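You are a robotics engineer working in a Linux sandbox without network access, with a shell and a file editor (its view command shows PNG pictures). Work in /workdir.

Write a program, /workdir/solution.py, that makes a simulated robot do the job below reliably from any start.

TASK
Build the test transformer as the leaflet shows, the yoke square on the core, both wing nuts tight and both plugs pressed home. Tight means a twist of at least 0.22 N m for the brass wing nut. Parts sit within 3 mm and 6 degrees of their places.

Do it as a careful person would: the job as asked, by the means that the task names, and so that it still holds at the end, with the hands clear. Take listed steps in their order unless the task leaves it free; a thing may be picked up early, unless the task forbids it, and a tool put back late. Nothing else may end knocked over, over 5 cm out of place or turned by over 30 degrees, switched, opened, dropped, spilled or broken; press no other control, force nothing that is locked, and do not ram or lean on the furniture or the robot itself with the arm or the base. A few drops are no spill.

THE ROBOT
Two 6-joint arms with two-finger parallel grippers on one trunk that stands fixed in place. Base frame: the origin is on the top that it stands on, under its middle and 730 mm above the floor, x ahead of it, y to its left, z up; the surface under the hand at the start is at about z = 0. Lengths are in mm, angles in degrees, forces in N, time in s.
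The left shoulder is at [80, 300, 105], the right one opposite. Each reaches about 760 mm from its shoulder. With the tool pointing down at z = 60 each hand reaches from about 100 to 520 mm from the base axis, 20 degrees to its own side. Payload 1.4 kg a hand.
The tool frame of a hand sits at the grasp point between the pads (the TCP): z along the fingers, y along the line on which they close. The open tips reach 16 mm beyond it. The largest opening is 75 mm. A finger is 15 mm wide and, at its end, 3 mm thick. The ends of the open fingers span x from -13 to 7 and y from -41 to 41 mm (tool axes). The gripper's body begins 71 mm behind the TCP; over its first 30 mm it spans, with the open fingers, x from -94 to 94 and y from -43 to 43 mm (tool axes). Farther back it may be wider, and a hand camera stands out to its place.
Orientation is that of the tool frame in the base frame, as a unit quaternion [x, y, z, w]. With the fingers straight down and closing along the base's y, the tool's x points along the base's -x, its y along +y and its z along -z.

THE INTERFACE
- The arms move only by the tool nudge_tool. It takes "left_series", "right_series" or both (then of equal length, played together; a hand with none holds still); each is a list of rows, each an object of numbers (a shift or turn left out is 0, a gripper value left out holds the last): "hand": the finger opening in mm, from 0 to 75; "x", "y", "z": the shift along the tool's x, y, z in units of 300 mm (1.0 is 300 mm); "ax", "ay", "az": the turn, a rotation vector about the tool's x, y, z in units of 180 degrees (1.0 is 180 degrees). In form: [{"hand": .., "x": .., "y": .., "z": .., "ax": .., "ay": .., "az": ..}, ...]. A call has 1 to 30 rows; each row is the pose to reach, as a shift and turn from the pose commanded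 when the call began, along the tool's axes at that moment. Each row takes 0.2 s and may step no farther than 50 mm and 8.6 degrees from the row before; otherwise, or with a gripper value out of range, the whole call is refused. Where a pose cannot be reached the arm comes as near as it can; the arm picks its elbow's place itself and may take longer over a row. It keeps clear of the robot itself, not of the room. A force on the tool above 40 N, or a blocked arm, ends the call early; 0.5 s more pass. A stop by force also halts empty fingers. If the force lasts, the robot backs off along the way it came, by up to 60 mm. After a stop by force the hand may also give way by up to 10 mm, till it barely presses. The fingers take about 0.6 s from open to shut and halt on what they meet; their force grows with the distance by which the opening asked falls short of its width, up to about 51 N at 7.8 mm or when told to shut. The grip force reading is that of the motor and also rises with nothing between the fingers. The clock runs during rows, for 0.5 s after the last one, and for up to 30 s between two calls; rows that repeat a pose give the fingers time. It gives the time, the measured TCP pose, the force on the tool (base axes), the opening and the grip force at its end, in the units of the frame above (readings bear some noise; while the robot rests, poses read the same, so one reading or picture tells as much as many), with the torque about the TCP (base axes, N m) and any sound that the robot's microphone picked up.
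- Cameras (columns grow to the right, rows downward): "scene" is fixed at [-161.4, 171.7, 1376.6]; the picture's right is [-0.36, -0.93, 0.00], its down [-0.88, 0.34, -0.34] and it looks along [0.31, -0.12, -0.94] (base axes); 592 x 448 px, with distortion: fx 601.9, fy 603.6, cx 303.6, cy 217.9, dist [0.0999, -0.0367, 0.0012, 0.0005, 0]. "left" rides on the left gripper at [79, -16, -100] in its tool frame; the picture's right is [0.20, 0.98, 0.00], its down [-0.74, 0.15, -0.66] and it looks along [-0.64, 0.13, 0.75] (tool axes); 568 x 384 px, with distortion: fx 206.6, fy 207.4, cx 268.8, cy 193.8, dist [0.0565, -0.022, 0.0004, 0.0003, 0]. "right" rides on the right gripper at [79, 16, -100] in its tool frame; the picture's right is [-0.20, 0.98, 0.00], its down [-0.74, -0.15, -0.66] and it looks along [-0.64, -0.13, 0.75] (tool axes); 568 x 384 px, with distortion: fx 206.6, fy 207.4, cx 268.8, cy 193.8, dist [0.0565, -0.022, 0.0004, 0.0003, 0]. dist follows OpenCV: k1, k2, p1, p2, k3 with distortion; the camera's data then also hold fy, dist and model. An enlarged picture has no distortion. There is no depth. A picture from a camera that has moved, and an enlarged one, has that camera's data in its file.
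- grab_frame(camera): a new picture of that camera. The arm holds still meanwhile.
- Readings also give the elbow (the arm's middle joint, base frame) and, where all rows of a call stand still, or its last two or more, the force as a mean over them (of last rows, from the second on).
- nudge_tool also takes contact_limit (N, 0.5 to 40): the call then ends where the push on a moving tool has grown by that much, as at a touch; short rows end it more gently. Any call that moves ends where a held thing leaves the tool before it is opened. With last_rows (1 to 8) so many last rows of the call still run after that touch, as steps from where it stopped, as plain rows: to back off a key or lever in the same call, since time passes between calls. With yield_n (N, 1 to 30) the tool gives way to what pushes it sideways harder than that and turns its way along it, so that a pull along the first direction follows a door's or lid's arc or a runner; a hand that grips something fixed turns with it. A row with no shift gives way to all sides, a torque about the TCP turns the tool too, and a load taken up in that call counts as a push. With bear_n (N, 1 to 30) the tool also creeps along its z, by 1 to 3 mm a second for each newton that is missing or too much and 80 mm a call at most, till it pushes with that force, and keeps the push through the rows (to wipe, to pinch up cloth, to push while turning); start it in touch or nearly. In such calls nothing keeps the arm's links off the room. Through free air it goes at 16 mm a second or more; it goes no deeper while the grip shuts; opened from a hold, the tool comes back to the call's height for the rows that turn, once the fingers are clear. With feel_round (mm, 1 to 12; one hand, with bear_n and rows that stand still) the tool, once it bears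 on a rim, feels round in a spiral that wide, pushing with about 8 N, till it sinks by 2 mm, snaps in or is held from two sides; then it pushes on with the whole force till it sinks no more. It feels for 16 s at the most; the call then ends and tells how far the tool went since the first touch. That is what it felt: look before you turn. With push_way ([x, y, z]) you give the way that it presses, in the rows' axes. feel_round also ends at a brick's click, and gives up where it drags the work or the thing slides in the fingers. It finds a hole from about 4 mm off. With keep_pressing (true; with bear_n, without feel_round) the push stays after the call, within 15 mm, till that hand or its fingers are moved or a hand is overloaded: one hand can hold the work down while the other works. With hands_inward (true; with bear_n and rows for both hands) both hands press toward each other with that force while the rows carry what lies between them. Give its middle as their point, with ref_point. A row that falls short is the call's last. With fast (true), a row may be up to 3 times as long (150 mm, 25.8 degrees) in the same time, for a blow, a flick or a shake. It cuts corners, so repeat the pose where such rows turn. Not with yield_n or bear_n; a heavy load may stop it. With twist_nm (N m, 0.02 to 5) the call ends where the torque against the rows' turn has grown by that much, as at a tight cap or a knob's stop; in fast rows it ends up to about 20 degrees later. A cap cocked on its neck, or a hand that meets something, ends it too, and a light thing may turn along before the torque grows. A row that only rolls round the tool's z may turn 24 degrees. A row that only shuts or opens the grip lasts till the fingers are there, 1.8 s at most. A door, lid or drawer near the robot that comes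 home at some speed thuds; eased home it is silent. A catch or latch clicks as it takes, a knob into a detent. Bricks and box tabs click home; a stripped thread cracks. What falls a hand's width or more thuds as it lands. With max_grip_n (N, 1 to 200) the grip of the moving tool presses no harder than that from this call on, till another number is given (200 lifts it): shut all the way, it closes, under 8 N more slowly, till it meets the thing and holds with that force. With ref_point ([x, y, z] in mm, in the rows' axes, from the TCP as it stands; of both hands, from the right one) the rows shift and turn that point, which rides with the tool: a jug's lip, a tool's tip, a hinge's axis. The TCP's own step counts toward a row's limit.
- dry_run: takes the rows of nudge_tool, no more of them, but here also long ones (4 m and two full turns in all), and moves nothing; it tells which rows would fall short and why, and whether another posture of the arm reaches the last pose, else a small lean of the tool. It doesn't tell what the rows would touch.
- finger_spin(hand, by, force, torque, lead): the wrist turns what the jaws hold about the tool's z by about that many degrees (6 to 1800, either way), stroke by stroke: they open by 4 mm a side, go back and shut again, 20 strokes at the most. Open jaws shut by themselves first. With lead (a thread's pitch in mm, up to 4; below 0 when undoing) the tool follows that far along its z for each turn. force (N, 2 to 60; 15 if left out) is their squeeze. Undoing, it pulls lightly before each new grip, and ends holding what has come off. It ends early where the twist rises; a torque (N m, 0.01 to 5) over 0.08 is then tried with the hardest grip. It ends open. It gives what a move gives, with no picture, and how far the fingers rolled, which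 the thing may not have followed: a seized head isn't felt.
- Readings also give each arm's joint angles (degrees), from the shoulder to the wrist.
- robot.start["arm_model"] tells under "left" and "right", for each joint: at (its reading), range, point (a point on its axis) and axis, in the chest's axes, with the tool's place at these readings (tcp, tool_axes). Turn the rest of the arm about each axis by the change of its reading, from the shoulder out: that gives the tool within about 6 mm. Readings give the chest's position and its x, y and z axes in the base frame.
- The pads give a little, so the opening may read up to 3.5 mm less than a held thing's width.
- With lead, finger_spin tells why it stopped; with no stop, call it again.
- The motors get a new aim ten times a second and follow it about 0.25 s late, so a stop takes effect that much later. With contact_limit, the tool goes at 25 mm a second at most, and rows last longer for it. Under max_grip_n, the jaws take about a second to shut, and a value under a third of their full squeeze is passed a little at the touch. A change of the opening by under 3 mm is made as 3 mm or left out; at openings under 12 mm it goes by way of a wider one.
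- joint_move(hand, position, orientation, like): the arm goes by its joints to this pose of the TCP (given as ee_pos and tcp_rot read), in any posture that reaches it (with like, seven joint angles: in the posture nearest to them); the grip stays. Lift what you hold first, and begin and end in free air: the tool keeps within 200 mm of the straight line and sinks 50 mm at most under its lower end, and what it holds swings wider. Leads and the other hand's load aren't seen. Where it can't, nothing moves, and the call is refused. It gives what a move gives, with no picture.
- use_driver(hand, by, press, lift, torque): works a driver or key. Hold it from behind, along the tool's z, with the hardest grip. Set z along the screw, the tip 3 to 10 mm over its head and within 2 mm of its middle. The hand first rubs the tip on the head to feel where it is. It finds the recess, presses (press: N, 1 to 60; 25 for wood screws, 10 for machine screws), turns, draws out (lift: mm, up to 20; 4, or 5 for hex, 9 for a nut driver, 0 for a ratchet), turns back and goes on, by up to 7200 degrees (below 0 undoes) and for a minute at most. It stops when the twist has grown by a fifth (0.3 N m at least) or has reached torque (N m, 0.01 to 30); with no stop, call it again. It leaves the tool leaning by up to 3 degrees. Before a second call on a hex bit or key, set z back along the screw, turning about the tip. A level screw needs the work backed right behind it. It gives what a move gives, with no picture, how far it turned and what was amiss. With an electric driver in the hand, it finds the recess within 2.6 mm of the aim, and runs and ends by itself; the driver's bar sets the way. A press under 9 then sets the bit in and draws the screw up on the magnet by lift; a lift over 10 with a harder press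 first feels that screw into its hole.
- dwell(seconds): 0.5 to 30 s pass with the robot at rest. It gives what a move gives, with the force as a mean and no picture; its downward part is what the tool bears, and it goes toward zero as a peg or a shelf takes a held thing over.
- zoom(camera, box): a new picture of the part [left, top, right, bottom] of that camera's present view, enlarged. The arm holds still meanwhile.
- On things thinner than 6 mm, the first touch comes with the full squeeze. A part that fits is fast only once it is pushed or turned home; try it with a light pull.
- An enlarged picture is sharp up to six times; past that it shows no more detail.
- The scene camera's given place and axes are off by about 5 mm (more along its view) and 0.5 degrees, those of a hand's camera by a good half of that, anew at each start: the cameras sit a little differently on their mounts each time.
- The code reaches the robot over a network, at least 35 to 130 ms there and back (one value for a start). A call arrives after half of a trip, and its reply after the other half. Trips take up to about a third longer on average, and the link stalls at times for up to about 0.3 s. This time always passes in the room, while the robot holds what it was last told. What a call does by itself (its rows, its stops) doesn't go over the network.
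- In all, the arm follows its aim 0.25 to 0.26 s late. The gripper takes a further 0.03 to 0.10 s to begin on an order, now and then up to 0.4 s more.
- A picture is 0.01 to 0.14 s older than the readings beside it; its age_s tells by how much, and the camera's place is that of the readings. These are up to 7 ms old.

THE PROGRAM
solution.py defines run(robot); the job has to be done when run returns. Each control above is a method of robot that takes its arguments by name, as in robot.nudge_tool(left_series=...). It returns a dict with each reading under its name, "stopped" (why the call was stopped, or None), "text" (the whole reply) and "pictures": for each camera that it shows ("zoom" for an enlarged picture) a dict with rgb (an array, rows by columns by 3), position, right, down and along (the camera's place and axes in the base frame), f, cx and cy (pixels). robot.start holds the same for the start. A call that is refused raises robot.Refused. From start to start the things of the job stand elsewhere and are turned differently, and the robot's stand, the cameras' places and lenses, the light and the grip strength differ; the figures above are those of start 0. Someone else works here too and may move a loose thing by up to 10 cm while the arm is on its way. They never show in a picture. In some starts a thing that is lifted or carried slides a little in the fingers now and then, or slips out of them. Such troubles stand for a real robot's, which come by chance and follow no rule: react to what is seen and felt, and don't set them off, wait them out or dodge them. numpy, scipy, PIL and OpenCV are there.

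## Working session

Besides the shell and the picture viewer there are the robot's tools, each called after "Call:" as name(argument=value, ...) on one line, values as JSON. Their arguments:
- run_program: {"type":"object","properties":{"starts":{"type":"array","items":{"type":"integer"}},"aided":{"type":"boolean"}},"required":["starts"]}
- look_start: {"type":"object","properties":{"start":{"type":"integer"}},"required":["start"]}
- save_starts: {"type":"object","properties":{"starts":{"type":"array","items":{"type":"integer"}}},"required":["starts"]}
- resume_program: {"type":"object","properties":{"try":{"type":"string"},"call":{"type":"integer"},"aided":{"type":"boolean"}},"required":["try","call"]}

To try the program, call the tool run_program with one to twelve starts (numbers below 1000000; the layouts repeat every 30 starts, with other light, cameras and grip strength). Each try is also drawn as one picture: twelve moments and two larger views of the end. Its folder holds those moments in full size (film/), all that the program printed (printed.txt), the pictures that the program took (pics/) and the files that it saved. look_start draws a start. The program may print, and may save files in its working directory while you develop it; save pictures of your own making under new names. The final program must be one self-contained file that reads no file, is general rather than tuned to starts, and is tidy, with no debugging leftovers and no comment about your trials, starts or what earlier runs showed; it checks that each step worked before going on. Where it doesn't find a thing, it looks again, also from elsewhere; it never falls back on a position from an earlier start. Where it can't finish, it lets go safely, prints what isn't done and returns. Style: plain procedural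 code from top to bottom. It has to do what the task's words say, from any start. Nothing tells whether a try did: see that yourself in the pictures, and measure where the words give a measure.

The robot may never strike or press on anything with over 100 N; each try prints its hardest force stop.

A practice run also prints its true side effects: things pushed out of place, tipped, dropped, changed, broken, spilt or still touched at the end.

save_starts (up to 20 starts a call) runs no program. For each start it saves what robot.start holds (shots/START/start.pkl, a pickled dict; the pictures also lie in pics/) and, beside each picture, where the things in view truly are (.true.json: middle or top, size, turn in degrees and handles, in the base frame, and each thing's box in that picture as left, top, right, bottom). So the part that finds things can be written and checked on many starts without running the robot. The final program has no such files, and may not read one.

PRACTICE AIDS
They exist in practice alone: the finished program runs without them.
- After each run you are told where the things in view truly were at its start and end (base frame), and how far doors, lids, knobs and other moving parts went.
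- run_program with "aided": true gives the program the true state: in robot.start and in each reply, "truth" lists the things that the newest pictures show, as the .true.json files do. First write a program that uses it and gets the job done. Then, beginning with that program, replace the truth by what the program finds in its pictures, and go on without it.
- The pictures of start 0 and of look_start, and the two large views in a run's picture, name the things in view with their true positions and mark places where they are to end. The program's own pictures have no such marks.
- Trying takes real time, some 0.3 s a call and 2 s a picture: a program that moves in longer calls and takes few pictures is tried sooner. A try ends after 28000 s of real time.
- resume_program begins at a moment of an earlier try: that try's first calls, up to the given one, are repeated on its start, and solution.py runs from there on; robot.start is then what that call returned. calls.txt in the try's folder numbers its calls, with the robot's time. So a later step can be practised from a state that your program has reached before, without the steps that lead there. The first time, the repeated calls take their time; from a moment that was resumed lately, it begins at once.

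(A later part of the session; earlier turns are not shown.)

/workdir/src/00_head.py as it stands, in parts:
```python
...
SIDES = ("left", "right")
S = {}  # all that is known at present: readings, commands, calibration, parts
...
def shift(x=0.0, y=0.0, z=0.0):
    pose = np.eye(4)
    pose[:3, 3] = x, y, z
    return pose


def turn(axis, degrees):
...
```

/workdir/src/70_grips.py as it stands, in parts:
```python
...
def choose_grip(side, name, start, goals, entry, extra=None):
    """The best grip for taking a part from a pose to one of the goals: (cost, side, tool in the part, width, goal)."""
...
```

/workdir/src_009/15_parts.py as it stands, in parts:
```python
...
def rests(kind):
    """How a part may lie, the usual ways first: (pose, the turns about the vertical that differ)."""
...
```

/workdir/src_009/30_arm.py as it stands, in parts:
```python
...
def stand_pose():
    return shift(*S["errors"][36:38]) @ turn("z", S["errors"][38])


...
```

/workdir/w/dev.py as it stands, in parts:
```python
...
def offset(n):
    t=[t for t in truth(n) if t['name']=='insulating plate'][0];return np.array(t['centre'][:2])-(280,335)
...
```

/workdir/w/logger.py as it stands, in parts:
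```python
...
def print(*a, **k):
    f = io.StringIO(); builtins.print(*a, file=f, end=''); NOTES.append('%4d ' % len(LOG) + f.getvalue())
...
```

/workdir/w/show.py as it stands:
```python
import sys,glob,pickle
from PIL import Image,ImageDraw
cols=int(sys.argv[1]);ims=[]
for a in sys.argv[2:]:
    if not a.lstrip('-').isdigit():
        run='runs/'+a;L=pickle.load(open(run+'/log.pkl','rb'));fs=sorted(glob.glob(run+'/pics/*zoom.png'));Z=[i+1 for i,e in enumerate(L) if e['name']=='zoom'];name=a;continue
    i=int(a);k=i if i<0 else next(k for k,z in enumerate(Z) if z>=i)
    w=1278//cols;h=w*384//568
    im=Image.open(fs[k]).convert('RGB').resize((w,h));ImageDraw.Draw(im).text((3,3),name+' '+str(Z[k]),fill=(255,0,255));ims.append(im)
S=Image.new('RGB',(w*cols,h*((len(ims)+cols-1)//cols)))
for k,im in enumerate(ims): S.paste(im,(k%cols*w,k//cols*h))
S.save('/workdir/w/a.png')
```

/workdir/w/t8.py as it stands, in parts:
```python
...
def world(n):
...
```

```bash
cd /workdir && sed -n '/SNAP over stud/,$p' runs/011_start0/notes.txt | grep -v "base seen\|compare\|nut on stud" | cut -c1-130 | awk 'NR<14 || NR>24' | sed 's/axis \[[^]]*\]//' | head -75; echo; sed -n '/SNAP down/,$p' runs/011_start22/notes.txt | grep -v "base seen\|compare\|nut on stud" | cut -c1-130 | head -40;  for s in 5 6; do tail -12 runs/011_start$s/notes.txt | cut -c1-150; done
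```

```text
  33 SNAP over stud t 64.9
  34    dab 0 miss [ 2.66  0.78 27.92 -0.15  0.18 -0.17] entry 14
  36    dab 1 miss [0.48 0.8  6.41 0.04 0.44 0.01] entry 14
  37    borne 1.5 [-0.64  1.57 -0.69]
  37 down -0.6881471480540995
  40 SNAP released t 72.7
  40 roll 22.318120909830995
  42    nut at [  0.01 -88.8  158.45]  yaw 60
  42 roll 22.3 hand [ 0.78 -2.49 26.66  3.25 -3.86 -0.29] tilt 13
  45    nut at [ -0.71 -88.36 159.19]  yaw 127
  45 roll 88.9 hand [ 2.24 -2.81 -0.87 -0.27  0.13  0.58] tilt 5
  47    nut at [ -0.66 -88.8  159.46]  yaw 126
  47 roll 87.8 hand [ 1.71  0.2  -1.33 -0.32  0.07  2.05] tilt 5
  59 roll 86.9 hand [ 0.24 -0.11  0.29 -0.57 -0.02  3.25] tilt 5
  61    nut at [ -0.47 -89.4  156.08]  yaw 126
  61 roll 88.4 hand [ 0.91 -0.96 -0.46 -0.29  0.22  1.42] tilt 5
  63    nut at [ -0.55 -88.87 155.25]  yaw 126
  63 roll 87.7 hand [ 2.65 -1.08  0.28 -0.3   0.23  2.29] tilt 5
  65    nut at [ -0.55 -88.92 154.83]  yaw 125
  65 roll 87.1 hand [ 2.04  0.83 -0.41 -0.38  0.06  2.8 ] tilt 4
  67    nut at [ -0.42 -89.28 155.  ]  yaw 126
  67 roll 88.3 hand [ 2.01 -0.51 -0.73 -0.28  0.11  1.67] tilt 4
  68  163.2 STOPPED stopped in row 11 (right hand): the held thing left the tool; the commanded pose is now the measured one
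  69    nut at [  0.6  -89.73 151.26]  yaw 72
  69 roll 34.6 hand [ -0.09   1.38   1.32   5.72   3.84 -60.53] tilt 7
  69 SNAP down t 163.2
  72  169.0 twist 0.3 turned -1.05 [-0.09  0.23  0.05] 32.4
  73  170.0 twist 0.3 turned -1.72 [0.01 0.29 0.06] 32.4
  74  171.1 twist 0.3 turned -2.20 [-0.05  0.34  0.08] 32.3
  75 firm True
  76    nut at [ -0.69 -89.17 153.12]  yaw 84
  76 roll 46.6
  79  176.9 twist 0.55 turned -2.02 [-0.04  0.26  0.16] 33.1
  80  177.9 twist 0.55 turned -3.89 [-0.02  0.22  0.1 ] 33.1
  81  179.0 twist 0.55 turned -5.61 [0.02 0.18 0.11] 33.1
  82  180.0 twist 0.55 turned -7.56 [0.01 0.03 0.19] 33.1
  83  181.1 twist 0.55 turned -9.19 [0.01 0.31 0.22] 33.1
  84  182.1 twist 0.55 turned -10.65 [-0.1   0.28  0.2 ] 33.1
  85  183.1 twist 0.55 turned -12.15 [0.02 0.17 0.25] 33.1
  86  184.2 twist 0.55 turned -13.44 [-0.02  0.25  0.28] 33.1
  87  185.2 twist 0.55 turned -14.86 [0.11 0.15 0.29] 33.1
  88  186.2 twist 0.55 turned -16.42 [-0.07  0.31  0.23] 33.1
  89  187.3 twist 0.55 turned -17.41 [0.01 0.36 0.32] 33.1
  90  188.3 twist 0.55 turned -18.47 [-0.02  0.25  0.28] 33.1
  91  189.4 twist 0.55 turned -19.38 [0.14 0.28 0.35] 33.1
  92  190.4 twist 0.55 turned -20.05 [0.02 0.17 0.33] 33.1
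  93  191.5 twist 0.55 turned -20.57 [0.05 0.18 0.37] 33.1
  94  192.5 twist 0.55 turned -21.23 [-0.08  0.23  0.33] 33.1
  95  193.5 twist 0.55 turned -22.21 [0.1  0.28 0.35] 33.1
  96  194.6 twist 0.55 turned -22.88 [-0.04  0.21  0.37] 33.1
  97  195.6 twist 0.55 turned -23.97 [0.06 0.26 0.32] 33.1
  98  196.6 twist 0.55 turned -25.06 [ 0.06 -0.01  0.3 ] 33.1
  99 firm False
 100    nut at [  0.48 -89.43 151.98]  yaw 60
 100 roll 22.0
 103  202.8 twist 0.8 turned -1.50 [-0.09  0.1   0.45] 32.8
 104  203.8 twist 0.8 turned -2.43 [0.09 0.25 0.55] 32.8
 105  204.8 twist 0.8 turned -3.09 [0.   0.24 0.55] 32.8
 106  205.9 twist 0.8 turned -3.77 [0.09 0.23 0.58] 32.8
 107  206.9 twist 0.8 turned -4.44 [0.06 0.17 0.66] 32.8
 108  207.9 twist 0.8 turned -4.96 [0.01 0.18 0.61] 32.8
 109  209.2 twist 0.8 turned -5.88 [0.05 0.24 0.5 ] 32.8
 110  210.2 twist 0.8 turned -7.15 [0.   0.21 0.45] 32.8
 111  211.2 twist 0.8 turned -8.69 [0.08 0.28 0.47] 32.8
 112  212.3 twist 0.8 turned -10.47 [0.09 0.07 0.4 ] 32.5
 113  213.3 twist 0.8 turned -12.66 [0.17 0.11 0.33] 32.4
 114  214.3 twist 0.8 turned -15.15 [0.1  0.26 0.27] 32.2
 115  215.3 twist 0.8 turned -18.25 [0.14 0.03 0.2 ] 31.8
 116  216.4 twist 0.8 turned -21.35 [0.1  0.09 0.15] 31.4
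 117  217.4 twist 0.8 turned -26.43 [ 0.21  0.11 -0.16] 20.6
 118 firm False
 119    nut at [ -0.93 -89.59 153.27]  yaw 74
 119 roll 36.4
 122  223.5 twist 1.1 turned -4.74 [-0.05  0.25  0.25] 33.1
 123  224.5 twist 1.1 turned -9.39 [0.14 0.3  0.34] 33.1

  69 SNAP down t 165.5
  72 firm False
  73    nut at [  0.29 -89.9  153.08] axis [ 0. -0.  1.] yaw 116
  73 roll 95.4
  76  177.2 twist 0.55 turned -1.75 [-0.33  0.6   0.06] 33.0
  77  178.2 twist 0.55 turned -3.75 [-0.19  0.3   0.11] 33.0
  78  179.2 twist 0.55 turned -6.13 [-0.22  0.27  0.09] 33.0
  79  180.2 twist 0.55 turned -8.61 [-0.11  0.21  0.07] 33.0
  80  181.3 twist 0.55 turned -10.90 [-0.11  0.56  0.05] 33.0
  81  182.3 twist 0.55 turned -13.19 [-0.13  0.42  0.09] 33.0
  82  183.3 twist 0.55 turned -15.89 [ 0.13 -0.15  0.06] 33.0
  83  184.3 twist 0.55 turned -18.83 [ 0.08 -0.04  0.05] 33.0
  84  185.4 twist 0.55 turned -21.67 [ 0.02  0.38 -0.01] 33.0
  85  186.4 twist 0.55 turned -24.35 [-0.06 -0.07  0.11] 33.0
  86  187.4 twist 0.55 turned -27.27 [0.05 0.13 0.06] 33.0
  87 firm False
  88    nut at [ -0.19 -88.83 151.94] axis [-0.01 -0.01  1.  ] yaw 89
  88 roll 68.1
  91  193.5 twist 0.8 turned -3.55 [-0.08  0.36  0.1 ] 33.2
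  92  194.6 twist 0.8 turned -7.29 [0.05 0.25 0.07] 33.2
  93  195.6 twist 0.8 turned -11.68 [-0.01 -0.04  0.06] 33.2
  94  196.6 twist 0.8 turned -15.77 [-0.01  0.32  0.1 ] 33.2
  95  197.6 twist 0.8 turned -19.97 [0.05 0.   0.03] 33.2
  96  198.6 twist 0.8 turned -24.18 [-0.01 -0.01  0.08] 33.2
  97  199.6 twist 0.8 turned -28.63 [0.18 0.09 0.06] 33.2
  98 firm False
  99    nut at [ -0.34 -89.73 153.17] axis [-0. -0.  1.] yaw 60
  99 roll 39.5
 102  205.9 twist 1.1 turned -5.94 [0.13 0.31 0.1 ] 33.0
 103  206.9 twist 1.1 turned -11.71 [0.4  0.39 0.17] 33.0
 104  208.0 twist 1.1 turned -16.96 [0.08 0.24 0.19] 33.0
 105  209.0 twist 1.1 turned -22.01 [0.23 0.17 0.25] 33.0
 106  210.1 twist 1.1 turned -26.85 [0.14 0.11 0.34] 33.0
 107 firm False
 108    nut at [  0.77 -90.23 151.92] axis [-0.02  0.01  1.  ] yaw 32
 108 roll 11.8
 111  216.6 twist 1.5 turned -5.36 [0.13 0.22 0.6 ] 32.8
 112  217.7 twist 1.5 turned -11.12 [0.23 0.19 0.56] 32.4
 113  218.7 twist 1.5 turned -18.59 [0.26 0.04 0.28] 32.0
 114  220.2 twist 1.5 turned -28.39 [ 0.2   0.   -0.09] 30.4
  File "solution.py", line 1730, in run
    else: plug_test(3 if lamp is not None and lamp[0,3]>450 else 1)
          ~~~~~~~~~^^^^^^^^^^^^^^^^^^^^^^^^^^^^^^^^^^^^^^^^^^^^^^^^
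  File "solution.py", line 1686, in plug_test
    side,goal=take(name,np.array([P[cn]['pose']@shift(-36.1,0,58)@q for q in Q(180)]),8);arm=S[side]
              ~~~~^^^^^^^^^^^^^^^^^^^^^^^^^^^^^^^^^^^^^^^^^^^^^^^^^^^^^^^^^^^^^^^^^^^^^^
  File "solution.py", line 1651, in take
    side,g,w,goal=m;print('PLAN',name,side,final,'tilt %.0f'%np.degrees(np.arccos(-(goal@g)[2,2])),w,'call',len(LOG))
    ^^^^^^^^^^^^^
TypeError: cannot unpack non-iterable NoneType object

  40 SNAP end t 81.3
  File "solution.py", line 1727, in run
    elif key==(0,-2): nut_test(2)
                      ~~~~~~~~^^^
  File "solution.py", line 1658, in nut_test
    side,goal=take(name,np.array([stand_pose()@shift(0,-90,166)@q for q in Q(30)]),2);arm=S[side]
              ~~~~^^^^^^^^^^^^^^^^^^^^^^^^^^^^^^^^^^^^^^^^^^^^^^^^^^^^^^^^^^^^^^^^^^^
  File "solution.py", line 1651, in take
    side,g,w,goal=m;print('PLAN',name,side,final,'tilt %.0f'%np.degrees(np.arccos(-(goal@g)[2,2])),w,'call',len(LOG))
    ^^^^^^^^^^^^^
TypeError: cannot unpack non-iterable NoneType object

  24 SNAP end t 29.5
```

```bash
cd /workdir && sed -n '/SNAP coil on/,$p' runs/011_start2/notes.txt | grep -v "base seen\|compare" | cut -c1-170
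```

```text
  42 SNAP coil on t 72.0
  42 PLAN bridging plug right True tilt 45 32 call 42
  45   81.1 see bridging plug met 0.81 like 0.69 seen 1.00 n 108
  47   83.2 see bridging plug met 0.93 like 0.78 seen 1.00 n 135
  48    at part [-0.12  0.31  0.55 -0.17  0.07  0.16] -0.3
  49    closed bridging plug 31.0 of 32
  51   88.0 held bridging plug met 0.87 like 0.73 seen 0.98 n 110
  51    moved in hand [ 2.9 -0.1 -1.9  0.1  0.1  0.3]
  54   97.0 held bridging plug met 0.99 like 0.59 seen 0.98 n 106
  54    moved in hand [-0.2 -0.1  0.3 -0.1 -0.2 -0. ]
  55   97.0 stand met 0.88 like 0.65 seen 0.68 n 444
  55 SNAP over sockets t 97.0
  56    dab 0 miss [-0.1  -4.73 25.41 -0.12  0.41  1.22] entry 15
  58    dab 1 miss [-0.76 -3.61  9.25 -0.17  0.17 -0.24] entry 15
  60    dab 2 miss [-0.3  -1.24  9.86  0.01 -0.17 -0.03] entry 15
  62 press 3 z read 1.65 seen [-4.12 -3.3   1.39 -0.97  1.95  0.23] F [0.1 3.3 2. ] 
  64 press 5 z read -0.05 seen [-3.89 -3.21  1.3  -0.36  0.76  0.82] F [-1.6  0.8  6.1] 
  66 press 8 z read -1.02 seen [-3.85 -3.2   1.07 -0.29  0.82  0.75] F [-2.4 -2.2  9.8] 
  68 press 11 z read -1.94 seen [-3.84 -3.21  1.07 -0.32  0.93  0.68] F [-3.3  0.3 12.7] 
  70 press 14 z read -2.75 seen [-3.81 -3.23  1.06 -0.29  0.85  0.83] F [-2.2  0.5 16.8] 
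  72 press 18 z read -3.86 seen None F [-2.3 -1.1 18. ] 
  74 press 22 z read -9.51 seen None F [-2.1 -1.2 21.6] 
  76 press 26 z read -11.31 seen None F [-4.4 -2.1 27.7] 
  78 press 30 z read -12.47 seen None F [-3.5 -0.6 33.9] 
  79  116.7 STOPPED stopped in row 3 (right hand): the force on the tool passed its limit at 40 N (the readings are from after the stop); the commanded pose is now the me
  80 press 35 z read 2.77 seen [-1.47 -4.84  3.49  0.35 -2.11 -0.53] F [-1.  -0.5  3. ] 
  82 relaxed z read 0.67 seen [-2.99 -3.79  0.91  0.91 -0.54 -0.68] F [-0.6  1.6  3.6] 
  85 SNAP released t 122.2
  86  122.2 see bridging plug met 0.91 like 0.76 seen 1.00 n 127
  86 plug [-1.18 -4.33  0.51  0.91  0.37 -1.9 ]
  86 press tilt 12 [ 46.27  22.59 -17.72  72.21   0.97  47.85]
  88  128.9 see bridging plug met 0.50 like 0.57 seen 0.80 n 101
  88 plug [-1.18 -4.33  0.51  0.91  0.37 -1.9 ]
  90 push 3 [-7.12  3.65  1.    0.99  3.04  1.4 ] [-2.5 -3.1  7.6] False
  91 push 8 [-7.62  3.83  0.21  0.74  3.15  1.51] [ 1.3 -0.4 14.5] False
  92 push 14 [-8.01  3.11 -0.87  0.51  3.26  1.61] [ 2.6  0.  20.9] False
  93 push 20 [-9.1   0.38 -4.01 -0.05  3.5   1.48] [ 0.3  0.  26.1] False
  94 push 26 [-10.18   0.01  -8.3   -0.41   3.5    1.57] [-0.4 -3.7 31.5] False
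  95  137.6 STOPPED stopped in row 3 (right hand): the force on the tool passed its limit at 41 N (the readings are from after the stop); the commanded pose is now the me
  95 push 32 [-9.42  3.66  1.86  2.13  2.9   1.47] [-0.1 -0.4  3.9] False
  98  140.0 see bridging plug met 0.52 like 0.57 seen 0.79 n 100
  98 plug [-1.18 -4.33  0.51  0.91  0.37 -1.9 ]
  98 SNAP end t 140.0
```

```bash
cd /workdir && python3 w/show.py 3 011_start2 47 56 58 62 72 78 86 88 98
```

```text
(no output)
```

View /workdir/w/a.png

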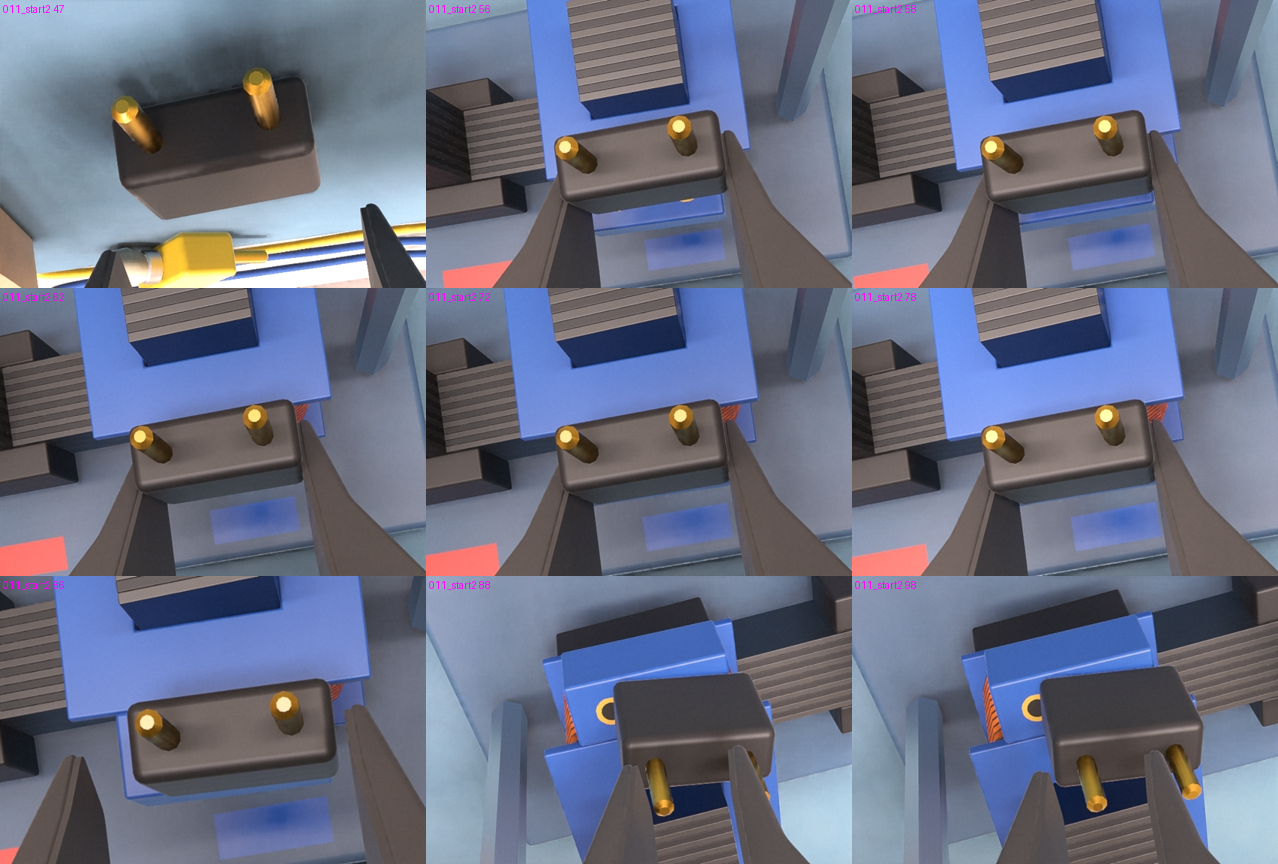

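```bash
cd /workdir && head -16 runs/011_start6/notes.txt | cut -c1-120; cat > w/t12.py <<'E'
from t8 import *
def built(n,upto):
    world(n);P=S['parts']
    for name,seat in[('first spacer',shift(0,42,54)),('second spacer',shift(0,-42,54)),('red coil',shift(0,42,62)),('blue coil',shift(0,-42,62)),('plate',shift(0,0,112)),('yoke',shift(0,0,120)),('bar',shift(0,0,146)),('first nut',shift(0,90,154)),('second nut',shift(0,-90,154)),('bridging plug',shift(-36.1,42,112))][:upto]:
        P[name].update(seat=seat,pose=stand_pose()@seat)
if __name__=='__main__':
  for n in(0,12,3,2):
    built(n,9);P=S['parts'];print(n,offset(n))
    for name,y in(('bridging plug',42),('lamp plug',-42)):
        P['bridging plug']['pose']=P['lamp plug']['pose']=None
        goals=np.array([stand_pose()@shift(-36.1,y,120)@turn('z',a) for a in(0,180)])
        rest=rests(P[name]['kind'])[0][0]
        for spot in((-80,-170),(0,-200),(80,-170),(120,-260),(-60,-280)):
            line=''
            for a in range(0,360,30):
                st=stand_pose()@shift(*spot)@turn('z',a)@rest
                m=min((choose_grip(s,name,st,goals,8) for s in SIDES),key=lambda m:m[0])
                line+=' %9s'%('-' if m[2] is None else '%.0f%s%d/%d'%(m[0],m[1][0],m[3],np.degrees(np.arccos(-(m[4]@m[2])[2,2]))))
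            print(name[:4],'%10s'%str(spot),line)
E
cd w && python3 t12.py
```

```text
   1    0.0 spot met 0.19 like 0.42 seen 1.00 n 538
   4    6.7 spot met 0.55 like 0.56 seen 1.00 n 507
   4 (np.int64(0), np.int64(-2))
   7 tips right 0.82 [-0.7 -2.2  1.3]
   8   10.9 stand met 0.89 like 0.65 seen 1.00 n 567
  10   13.3 stand met 0.93 like 0.63 seen 0.74 n 530
  12   15.8 stand met 0.84 like 0.58 seen 0.49 n 507
  24   29.5 search blue coil met 0.88 like 0.84 seen 0.92 n 280
  24   29.5 search holder met 1.00 like 0.90 seen 0.88 n 152
  24   29.5 search second spacer met 1.00 like 0.80 seen 1.00 n 95
  24   29.5 search lamp plug met 0.76 like 0.87 seen 0.94 n 66
  24   29.5 search bridging plug met 0.94 like 0.87 seen 1.00 n 62
  24   29.5 search first nut met 0.94 like 0.78 seen 1.00 n 49
  24   29.5 search second nut met 0.76 like 0.79 seen 1.00 n 55
  24 SNAP surveyed t 29.5
  24 Traceback (most recent call last):
0 [0. 0.]
brid (-80, -170)          -         -         -         -   9r32/60   7r32/40   7r32/40   7r32/50   7r32/40   7r32/45   8r32/54         -
brid  (0, -200)          -         -         -         -         -   7r32/45   7r32/45   7r32/45   7r32/45   7r32/45  11r32/60         -
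brid (80, -170)          -         -         -         -         -         -   7r32/45   7r32/45   7r32/50   7r32/50  13r32/65         -
brid (120, -260)          -         -         -  13r32/65   8r32/54   7r32/45   7r32/45   7r32/45   8r32/54   8r32/50         -         -
brid (-60, -280)          -         -         -  10r32/65   7r32/45   7r32/40   7r32/50   7r32/45   7r32/45   8r32/54         -         -
lamp (-80, -170)          -         -         -  11l32/45  11l32/40  11l32/40  11l32/40         -         -         -         -         -
lamp  (0, -200)          -         -         -         -  11l32/50  11l32/45         -         -         -         -         -         -
lamp (80, -170)          -         -         -  14l32/50         -  13l32/54         -         -         -         -         -         -
lamp (120, -260)          -         -         -         -         -         -         -         -         -         -         -         -
lamp (-60, -280)          -         -         -  11l32/45  11l32/45  11l32/40         -         -         -         -         -         -
12 [   0. -100.]
brid (-80, -170)          -         -         -  11l32/45  10l32/40  10l32/40         -         -         -         -         -         -
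brid  (0, -200)          -         -         -         -  12l32/45         -         -         -         -         -         -         -
brid (80, -170)          -         -         -         -         -         -         -         -         -         -         -         -
brid (120, -260)          -         -         -         -         -         -         -         -         -         -         -         -
brid (-60, -280)          -         -         -         -         -         -         -         -         -         -         -         -
lamp (-80, -170)          -         -         -  10l32/45  10l32/40  10l32/40         -         -         -         -         -         -
lamp  (0, -200)          -         -         -         -         -         -         -         -         -         -         -         -
lamp (80, -170)          -         -         -         -         -         -         -         -         -         -         -         -
lamp (120, -260)          -         -         -         -         -         -         -         -         -         -         -         -
lamp (-60, -280)          -         -         -         -         -         -         -         -         -         -         -         -
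3 [-50. -50.]
brid (-80, -170)          -         -         -  10l32/45   7r32/65   6r32/40   6r32/50   7r32/60   6r32/45   6r32/45   7r32/65         -
brid  (0, -200)          -         -         -         -  10l32/50   6r32/45   6r32/50   6r32/45   6r32/45   6r32/45   9r32/74         -
brid (80, -170)          -         -         -   8r32/74         -         -   6r32/45   6r32/45   6r32/50   6r32/50   8r32/74         -
brid (120, -260)          -         -         -   6r32/54   6r32/54   6r32/45   6r32/45   6r32/45   6r32/54   7r32/60         -         -
brid (-60, -280)          -         -         -   6r32/54   6r32/45   6r32/54   7r32/60   6r32/40   6r32/50   8r32/74         -         -
lamp (-80, -170)          -         -         -  10l32/45   7r32/60   6r32/40   6r32/50   7r32/60   6r32/45   6r32/45   7r32/65         -
lamp  (0, -200)          -         -         -         -  10l32/50   6r32/45   6r32/50   6r32/45   6r32/45   6r32/45   9r32/74         -
lamp (80, -170)          -         -         -   8r32/74         -         -   6r32/45   6r32/45   6r32/50   6r32/50   8r32/74         -
lamp (120, -260)          -         -         -   6r32/50   6r32/50   6r32/45   6r32/45   6r32/45   6r32/54   6r32/54         -         -
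lamp (-60, -280)          -         -  11r32/74   6r32/54   6r32/45   6r32/54   6r32/54   6r32/40   6r32/45   8r32/70         -         -
2 [ 0. 50.]
brid (-80, -170)          -         -         -         -  10r32/65   6r32/40   6r32/40   6r32/45   6r32/40   6r32/45   6r32/45         -
brid  (0, -200)          -         -         -         -         -   6r32/45   6r32/45   6r32/45   6r32/45   6r32/45   6r32/54         -
brid (80, -170)          -         -         -         -         -         -   6r32/45   6r32/45   6r32/50   6r32/50  10r32/60         -
brid (120, -260)          -         -         -         -   6r32/54   6r32/45   6r32/45   6r32/45   6r32/54   6r32/45         -         -
brid (-60, -280)          -         -         -         -   6r32/45   6r32/40   6r32/50   6r32/50   6r32/45   6r32/45  12r32/65         -
lamp (-80, -170)          -         -         -  13l32/45  12l32/40   8r32/40   8r32/40   8r32/45   8r32/40   8r32/45   8r32/45         -
lamp  (0, -200)          -         -  14l32/54         -  13l32/50   8r32/45   8r32/45   8r32/45   8r32/45   8r32/45   9r32/54         -
lamp (80, -170)          -         -         -  13l32/54         -  14l32/54   8r32/45   8r32/45   8r32/50   8r32/50  12r32/60         -
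lamp (120, -260)          -         -         -         -   8r32/50   8r32/45   8r32/45   8r32/45   9r32/54   8r32/45         -         -
lamp (-60, -280)          -         -  13l32/45  13l32/45   8r32/45   8r32/40   8r32/45   8r32/50   8r32/45   8r32/45         -         -
```

```bash
cd /workdir; cat mk.sh; wc -l src/*.py w/*.py; cat src/00_head.py src/10_shapes.py src/15_parts.py
```

```text
#!/bin/bash
# mk.sh [experiment.py]: builds solution.py
cd /workdir
if [ -n "$1" ]; then cat src/*.py w/logger.py "$@" > solution.py; else cat src/*.py > solution.py; fi
python3 w/lint.py; wc -l solution.py
   106 src/00_head.py
   123 src/10_shapes.py
    26 src/15_parts.py
   130 src/20_fit.py
   162 src/25_paint.py
   130 src/30_arm.py
   130 src/40_room.py
   111 src/50_move.py
    87 src/60_look.py
   214 src/65_find.py
   143 src/70_grips.py
   161 src/75_handle.py
    92 src/80_nuts.py
    20 w/armfit.py
    32 w/armfit2.py
    46 w/base0.py
   108 w/dev.py
    22 w/e1.py
    28 w/e2.py
    49 w/e3.py
    33 w/e4.py
   112 w/e5.py
    88 w/e6.py
    29 w/fake.py
    22 w/fine.py
    12 w/fit_h.py
    16 w/fit_more.py
    44 w/fit_parts.py
    27 w/fit_stand.py
    17 w/fit_stand2.py
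    17 w/fit_stand3.py
    48 w/fit_tips.py
    40 w/gather.py
    73 w/kin.py
    25 w/kin0.py
    97 w/l0.py
    11 w/lag.py
    13 w/lint.py
    30 w/logger.py
    30 w/paints.py
    25 w/play.py
    36 w/rp.py
    17 w/sheet.py
    12 w/show.py
    18 w/stiff.py
    14 w/stiff2.py
    22 w/stiff3.py
    20 w/t1.py
    17 w/t10.py
     7 w/t11.py
    19 w/t12.py
    43 w/t2.py
     5 w/t3.py
    13 w/t4.py
    34 w/t5.py
    23 w/t6.py
    13 w/t7.py
    28 w/t8.py
    15 w/t9.py
     7 w/tim.py
  3092 total
"""Builds the test transformer of the leaflet with two arms and their hand cameras.

Every part is a small solid model whose edges are fitted to enlarged pictures. The
fits also calibrate the arms, whose readings are off by degrees, and guide each part
onto its place. Lengths are in mm, angles in degrees, poses are 4 x 4 matrices.
"""
from functools import lru_cache

import cv2
import numpy as np
from scipy.spatial import ConvexHull
from scipy.spatial.transform import Rotation

cv2.setNumThreads(1)
EYE = np.eye(4)
SIDES = ("left", "right")
S = {}  # all that is known at present: readings, commands, calibration, parts


# ---------------------------------------------------------------- poses

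def shift(x=0.0, y=0.0, z=0.0):
    pose = np.eye(4)
    pose[:3, 3] = x, y, z
    return pose


def turn(axis, degrees):
    i, j = {"x": (1, 2), "y": (2, 0), "z": (0, 1)}[axis]
    pose = np.eye(4)
    pose[i, i] = pose[j, j] = np.cos(np.radians(degrees))
    pose[j, i] = np.sin(np.radians(degrees))
    pose[i, j] = -pose[j, i]
    return pose


def inv(pose):
    back = np.eye(4)
    back[:3, :3] = pose[:3, :3].T
    back[:3, 3] = -pose[:3, :3].T @ pose[:3, 3]
    return back


def apply(pose, points):
    return np.asarray(points, float) @ pose[:3, :3].T + pose[:3, 3]


def from_six(six):
    """The pose of a shift and a rotation vector."""
    pose = shift(*six[:3])
    pose[:3, :3] = cv2.Rodrigues(np.radians(np.asarray(six[3:], float)))[0]
    return pose


def to_six(pose):
    return np.r_[pose[:3, 3], np.degrees(Rotation.from_matrix(pose[:3, :3]).as_rotvec())]


def carry(pose):
    """The matrix that takes a small shift and turn from a pose's own frame into the outer one."""
    x, y, z = np.radians(pose[:3, 3])
    matrix = np.kron(np.eye(2), pose[:3, :3])
    matrix[:3, 3:] = np.array([[0, -z, y], [z, 0, -x], [-y, x, 0]]) @ pose[:3, :3]
    return matrix


def spread(*deviations):
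    return np.diag(np.square(deviations, dtype=float))


def between(a, b, share):
    return a @ from_six(share * to_six(inv(a) @ b))


def apart(a, b):
    """How far two poses are from each other: (mm, degrees)."""
    six = to_six(inv(a) @ b)
    return norm(six[:3]), norm(six[3:])


def miss_of(pose, place):
    """The shift and the turn, along the base's axes, that take a place to a pose."""
    return np.r_[(pose - place)[:3, 3], to_six(pose @ inv(place))[3:]]


def moved(pose, six):
    """A pose shifted, and turned about its own origin, along the base's axes."""
    return shift(*pose[:3, 3]) @ from_six(six) @ shift(*-pose[:3, 3]) @ pose


def norm(v):
    return np.linalg.norm(v, axis=-1)


def unit(v):
    return v / np.maximum(norm(v), 1e-9)[..., None]


def wrap(degrees, period=360.0):
    return (degrees + period / 2) % period - period / 2


def bearing(v):
    return np.degrees(np.arctan2(v[1], v[0]))


# ---------------------------------------------------------------- solid models

def block(x, y, z, rounded=0.0):
    """The corner points of a box with these ranges."""
    corners = np.array([(a, b, c) for a in x for b in y for c in z], float)
    if not rounded:
        return corners
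    out = np.sign(corners - corners.mean(0))
    ways = unit(np.array([(a, b, 3 - a - b) for a in range(4) for b in range(4 - a)], float))
    return (corners[:, None] + rounded * out[:, None] * (ways - 1)).reshape(-1, 3)


def rod(x, y, rings, facets=16):
    """The points of an upright round body with rings of (radius, z)."""
    a = np.arange(facets) * 2 * np.pi / facets
    return np.vstack([np.c_[x + r * np.cos(a), y + r * np.sin(a), np.full(facets, z)] for r, z in rings])


def faces_of(points):
    planes = ConvexHull(points).equations
    return planes[np.unique(planes.round(4), axis=0, return_index=True)[1]]


def edges_of(points, spacing):
    """Samples of a convex body's edges: point, direction, both faces' normals, length, sharpness."""
    hull, rows = ConvexHull(points), []
    for i, corners in enumerate(hull.simplices):
        for k, j in enumerate(hull.neighbors[i]):
            n1, n2 = hull.equations[i, :3], hull.equations[j, :3]
            if j > i and n1 @ n2 < 0.9999:
                a, b = points[corners[k - 1]], points[corners[k - 2]]
                count = int(np.ceil(norm(b - a) / spacing))
                along = a + (b - a) * ((np.arange(count) + 0.5) / count)[:, None]
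                rest = np.r_[unit(b - a), n1, n2, norm(b - a) / count, n1 @ n2 < 0.6]
                rows.append(np.c_[along, np.tile(rest, (count, 1))])
    return np.vstack(rows)


def model(bodies=(), fill=(), outlines=(), hollows=(), spacing=1.0):
    """Bodies and fill are (paint, points) and hide things; bodies, outlines and hollows have edges."""
    edges = [edges_of(p, spacing) for p in (*[p for _, p in bodies], *outlines)]
    for points in hollows:
        rim = edges_of(points, spacing)
        rim[:, 6:12] = 0
        edges.append(rim[rim[:, 13] > 0])
    paints, solids = zip(*bodies, *fill)
    low, high = np.array([p.min(0) for p in solids]), np.array([p.max(0) for p in solids])
    return {"edges": np.vstack([np.zeros((0, 14)), *edges]), "paints": paints,
            "faces": [faces_of(p) for p in solids], "middles": (low + high) / 2, "halves": (high - low) / 2,
            "corners": block(*zip(low.min(0), high.max(0)))}


def pierced(paint, x, y, z, at=(0.0,)):
    """A slab with square holes for the core's legs, as the arguments of model()."""
    h = 13.6
    cuts = [-y] + [c + s for c in at for s in (-h, h)] + [y]
    fill = [block((-x, -h), (-y, y), z), block((h, x), (-y, y), z)]
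    fill += [block((-x, x), cuts[i:i + 2], z) for i in range(0, len(cuts), 2)]
    return {"fill": [(paint, p) for p in fill], "outlines": [block((-x, x), (-y, y), z)],
            "hollows": [block((-h, h), (c - h, c + h), z) for c in at]}


def stand_model():
    bodies = [("slate", block((-60, 60), (-105, 105), (14, 28.4), 3.6)), ("dark", block((-13, 13), (-29, 29), (28, 54)))]
    for s, paint in ((1, "red"), (-1, "blue")):
        bodies += [("dark", block((-13, 13), (s * 29, s * 55), (28, 120))),
                   ("any", rod(0, s * 90, [(6, 28), (6, 145.7)], 6)),
                   ("any", rod(0, s * 90, [(3, 145.7), (3, 167.2), (2.2, 168)])),
                   (paint, block((-54, -42), (s * 27, s * 57), (27, 28.5)))]
        bodies += [("dark", block((t * 13.3, t * 23.8), (s * 18.2, s * 65.7), (28.3, 53.8))) for t in (1, -1)]
    return model(bodies, spacing=1.5)


def coil_model(paint):
    top, bottom = pierced(paint, 28, 28, (47.5, 50)), pierced(paint, 28, 28, (0, 2.5))
    winding = [("copper", block((-25, 25), (-25, 25), (2.5, 44), 3))]
    sockets = [rod(-36.1, y, [(r, 49), (r, 50)], 24) for y in (-9.5, 9.5) for r in (2.3, 3.6)]
    return model([(paint, block((-44, -25), (-18.8, 18.8), (31, 50)))], top["fill"] + bottom["fill"] + winding,
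                 top["outlines"] + bottom["outlines"], top["hollows"] + sockets)


def nut_model():
    wing = [(6.5, 1.25), (16.5, 7.9), (17, 9.3), (17, 17.6), (16.3, 19.2), (15.2, 19.9), (10.9, 19.9), (9.9, 19.3), (6.5, 12.1)]
    wings = [np.array([(x, s * y, z) for x in (-1.5, 1.5) for y, z in wing]) for s in (1, -1)]
    return model([("brass", p) for p in (rod(0, 0, [(7.5, 0), (7.5, 11)], 32), *wings)],
                 hollows=[rod(0, 0, [(3.36, 0), (3.36, 11)], 24)], spacing=0.7)


def plug_model(paint, height, extras=()):
    pins = [("brass", rod(0, y, [(1.88, 0), (1.88, -14), (1.1, -15)])) for y in (-9.5, 9.5)]
    return model([(paint, block((-6.5, 6.5), (-16, 16), (0, height), 2)), *pins, *extras], spacing=0.8)


BULB = rod(0, 0, [(5.9 * np.cos(a), 28.45 + 5.9 * np.sin(a)) for a in np.radians(range(-50, 76, 25))])
SHAPES = {
    "stand": stand_model(),
    "spacer": model(**pierced("tan", 24, 24, (0, 8))),
    "red coil": coil_model("red"),
    "blue coil": coil_model("blue"),
    "plate": model(**pierced("brown", 24, 68, (0, 6), (-42, 42))),
    "yoke": model([("dark", block((-13, 13), (-55, 55), (0, 26)))]),
    "bar": model([("steel", block((-11, 11), (-102, 102), (0, 8)))],
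                 hollows=[rod(0, y, [(3.7, 7), (3.7, 8)], 24) for y in (-90, 90)]),
    "nut": nut_model(),
    "bridging plug": plug_model("dark", 26),
    "lamp plug": plug_model("yellow", 18, [("any", rod(0, 0, [(5, 18), (5, 22.45)])), ("any", BULB)]),
    "holder": model([("tan", block((-15, 15), (-65, 65), (0, 16)))],
                    hollows=[rod(0, y, [(2.7, 15), (2.7, 16)]) for y in (-49.5, -30.5, 30.5, 49.5)]),
    "plate rack": model([("tan", block((-30, 30), (s * 59.4, s * 67), (0, 11.8))) for s in (1, -1)]),
    "bar rack": model([("tan", block((-24.6, 24.6), (s * 56.2, s * 63.6), (0, 11.8))) for s in (1, -1)]),
}


def tips_model(opening):
    """The outlines of the fingertips."""
    points = np.array([(5.1, 0, 14.8), (6.2, 0, 13.7), (-5.4, 0, 14.8), (5.1, 1.5, 14.8), (6.2, 2.55, 13.7), (-5.4, 1.5, 14.8),
                       (6.05, -0.1, -6), (-23.1, -0.1, -6), (6.05, 6.2, -6), (-23.1, 3, -6)])
    tips = model([("dark", (points + (0, opening / 2, 0)) * (1, s, 1)) for s in (1, -1)], spacing=0.4)
    tips["edges"] = tips["edges"][tips["edges"][:, 2] > -5.5]
    tips["edges"][:, 13] = 0
    return tips


# ---------------------------------------------------------------- the parts and how they may lie

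MAT = 10.0
ROUND, HALF, QUARTER = range(0, 360, 15), range(0, 180, 12), range(0, 90, 15)
ON_SIDE = [turn("y", 90), turn("x", 90), turn("x", -90), turn("x", 180)]


def resting(shape, attitude=EYE, raised=0.0):
    """The pose in which a model lies on the mat in this attitude."""
    return shift(0, 0, MAT + raised - apply(attitude, shape["edges"][:, :3])[:, 2].min()) @ attitude


def rests(kind):
    """How a part may lie, the usual ways first: (pose, the turns about the vertical that differ)."""
    shape = SHAPES[kind]
    if kind in ("plate", "bar"):
        return [(resting(shape, raised=12), HALF), (resting(shape), HALF)]
    if kind.endswith("coil"):
        return [(resting(shape, attitude), ROUND) for attitude in (EYE, *ON_SIDE)]
    if kind.endswith("plug"):
        return [(resting(shape, turn("y", 90)), ROUND), (resting(shape, raised=1), HALF), (resting(shape, turn("x", 90)), ROUND)]
    if kind == "nut":
        return [(resting(shape), HALF)] + [(resting(shape, turn("y", 90) @ turn("z", a)), ROUND) for a in (19.5, -19.5)]
    return [(resting(shape), QUARTER if kind == "spacer" else HALF)]
```

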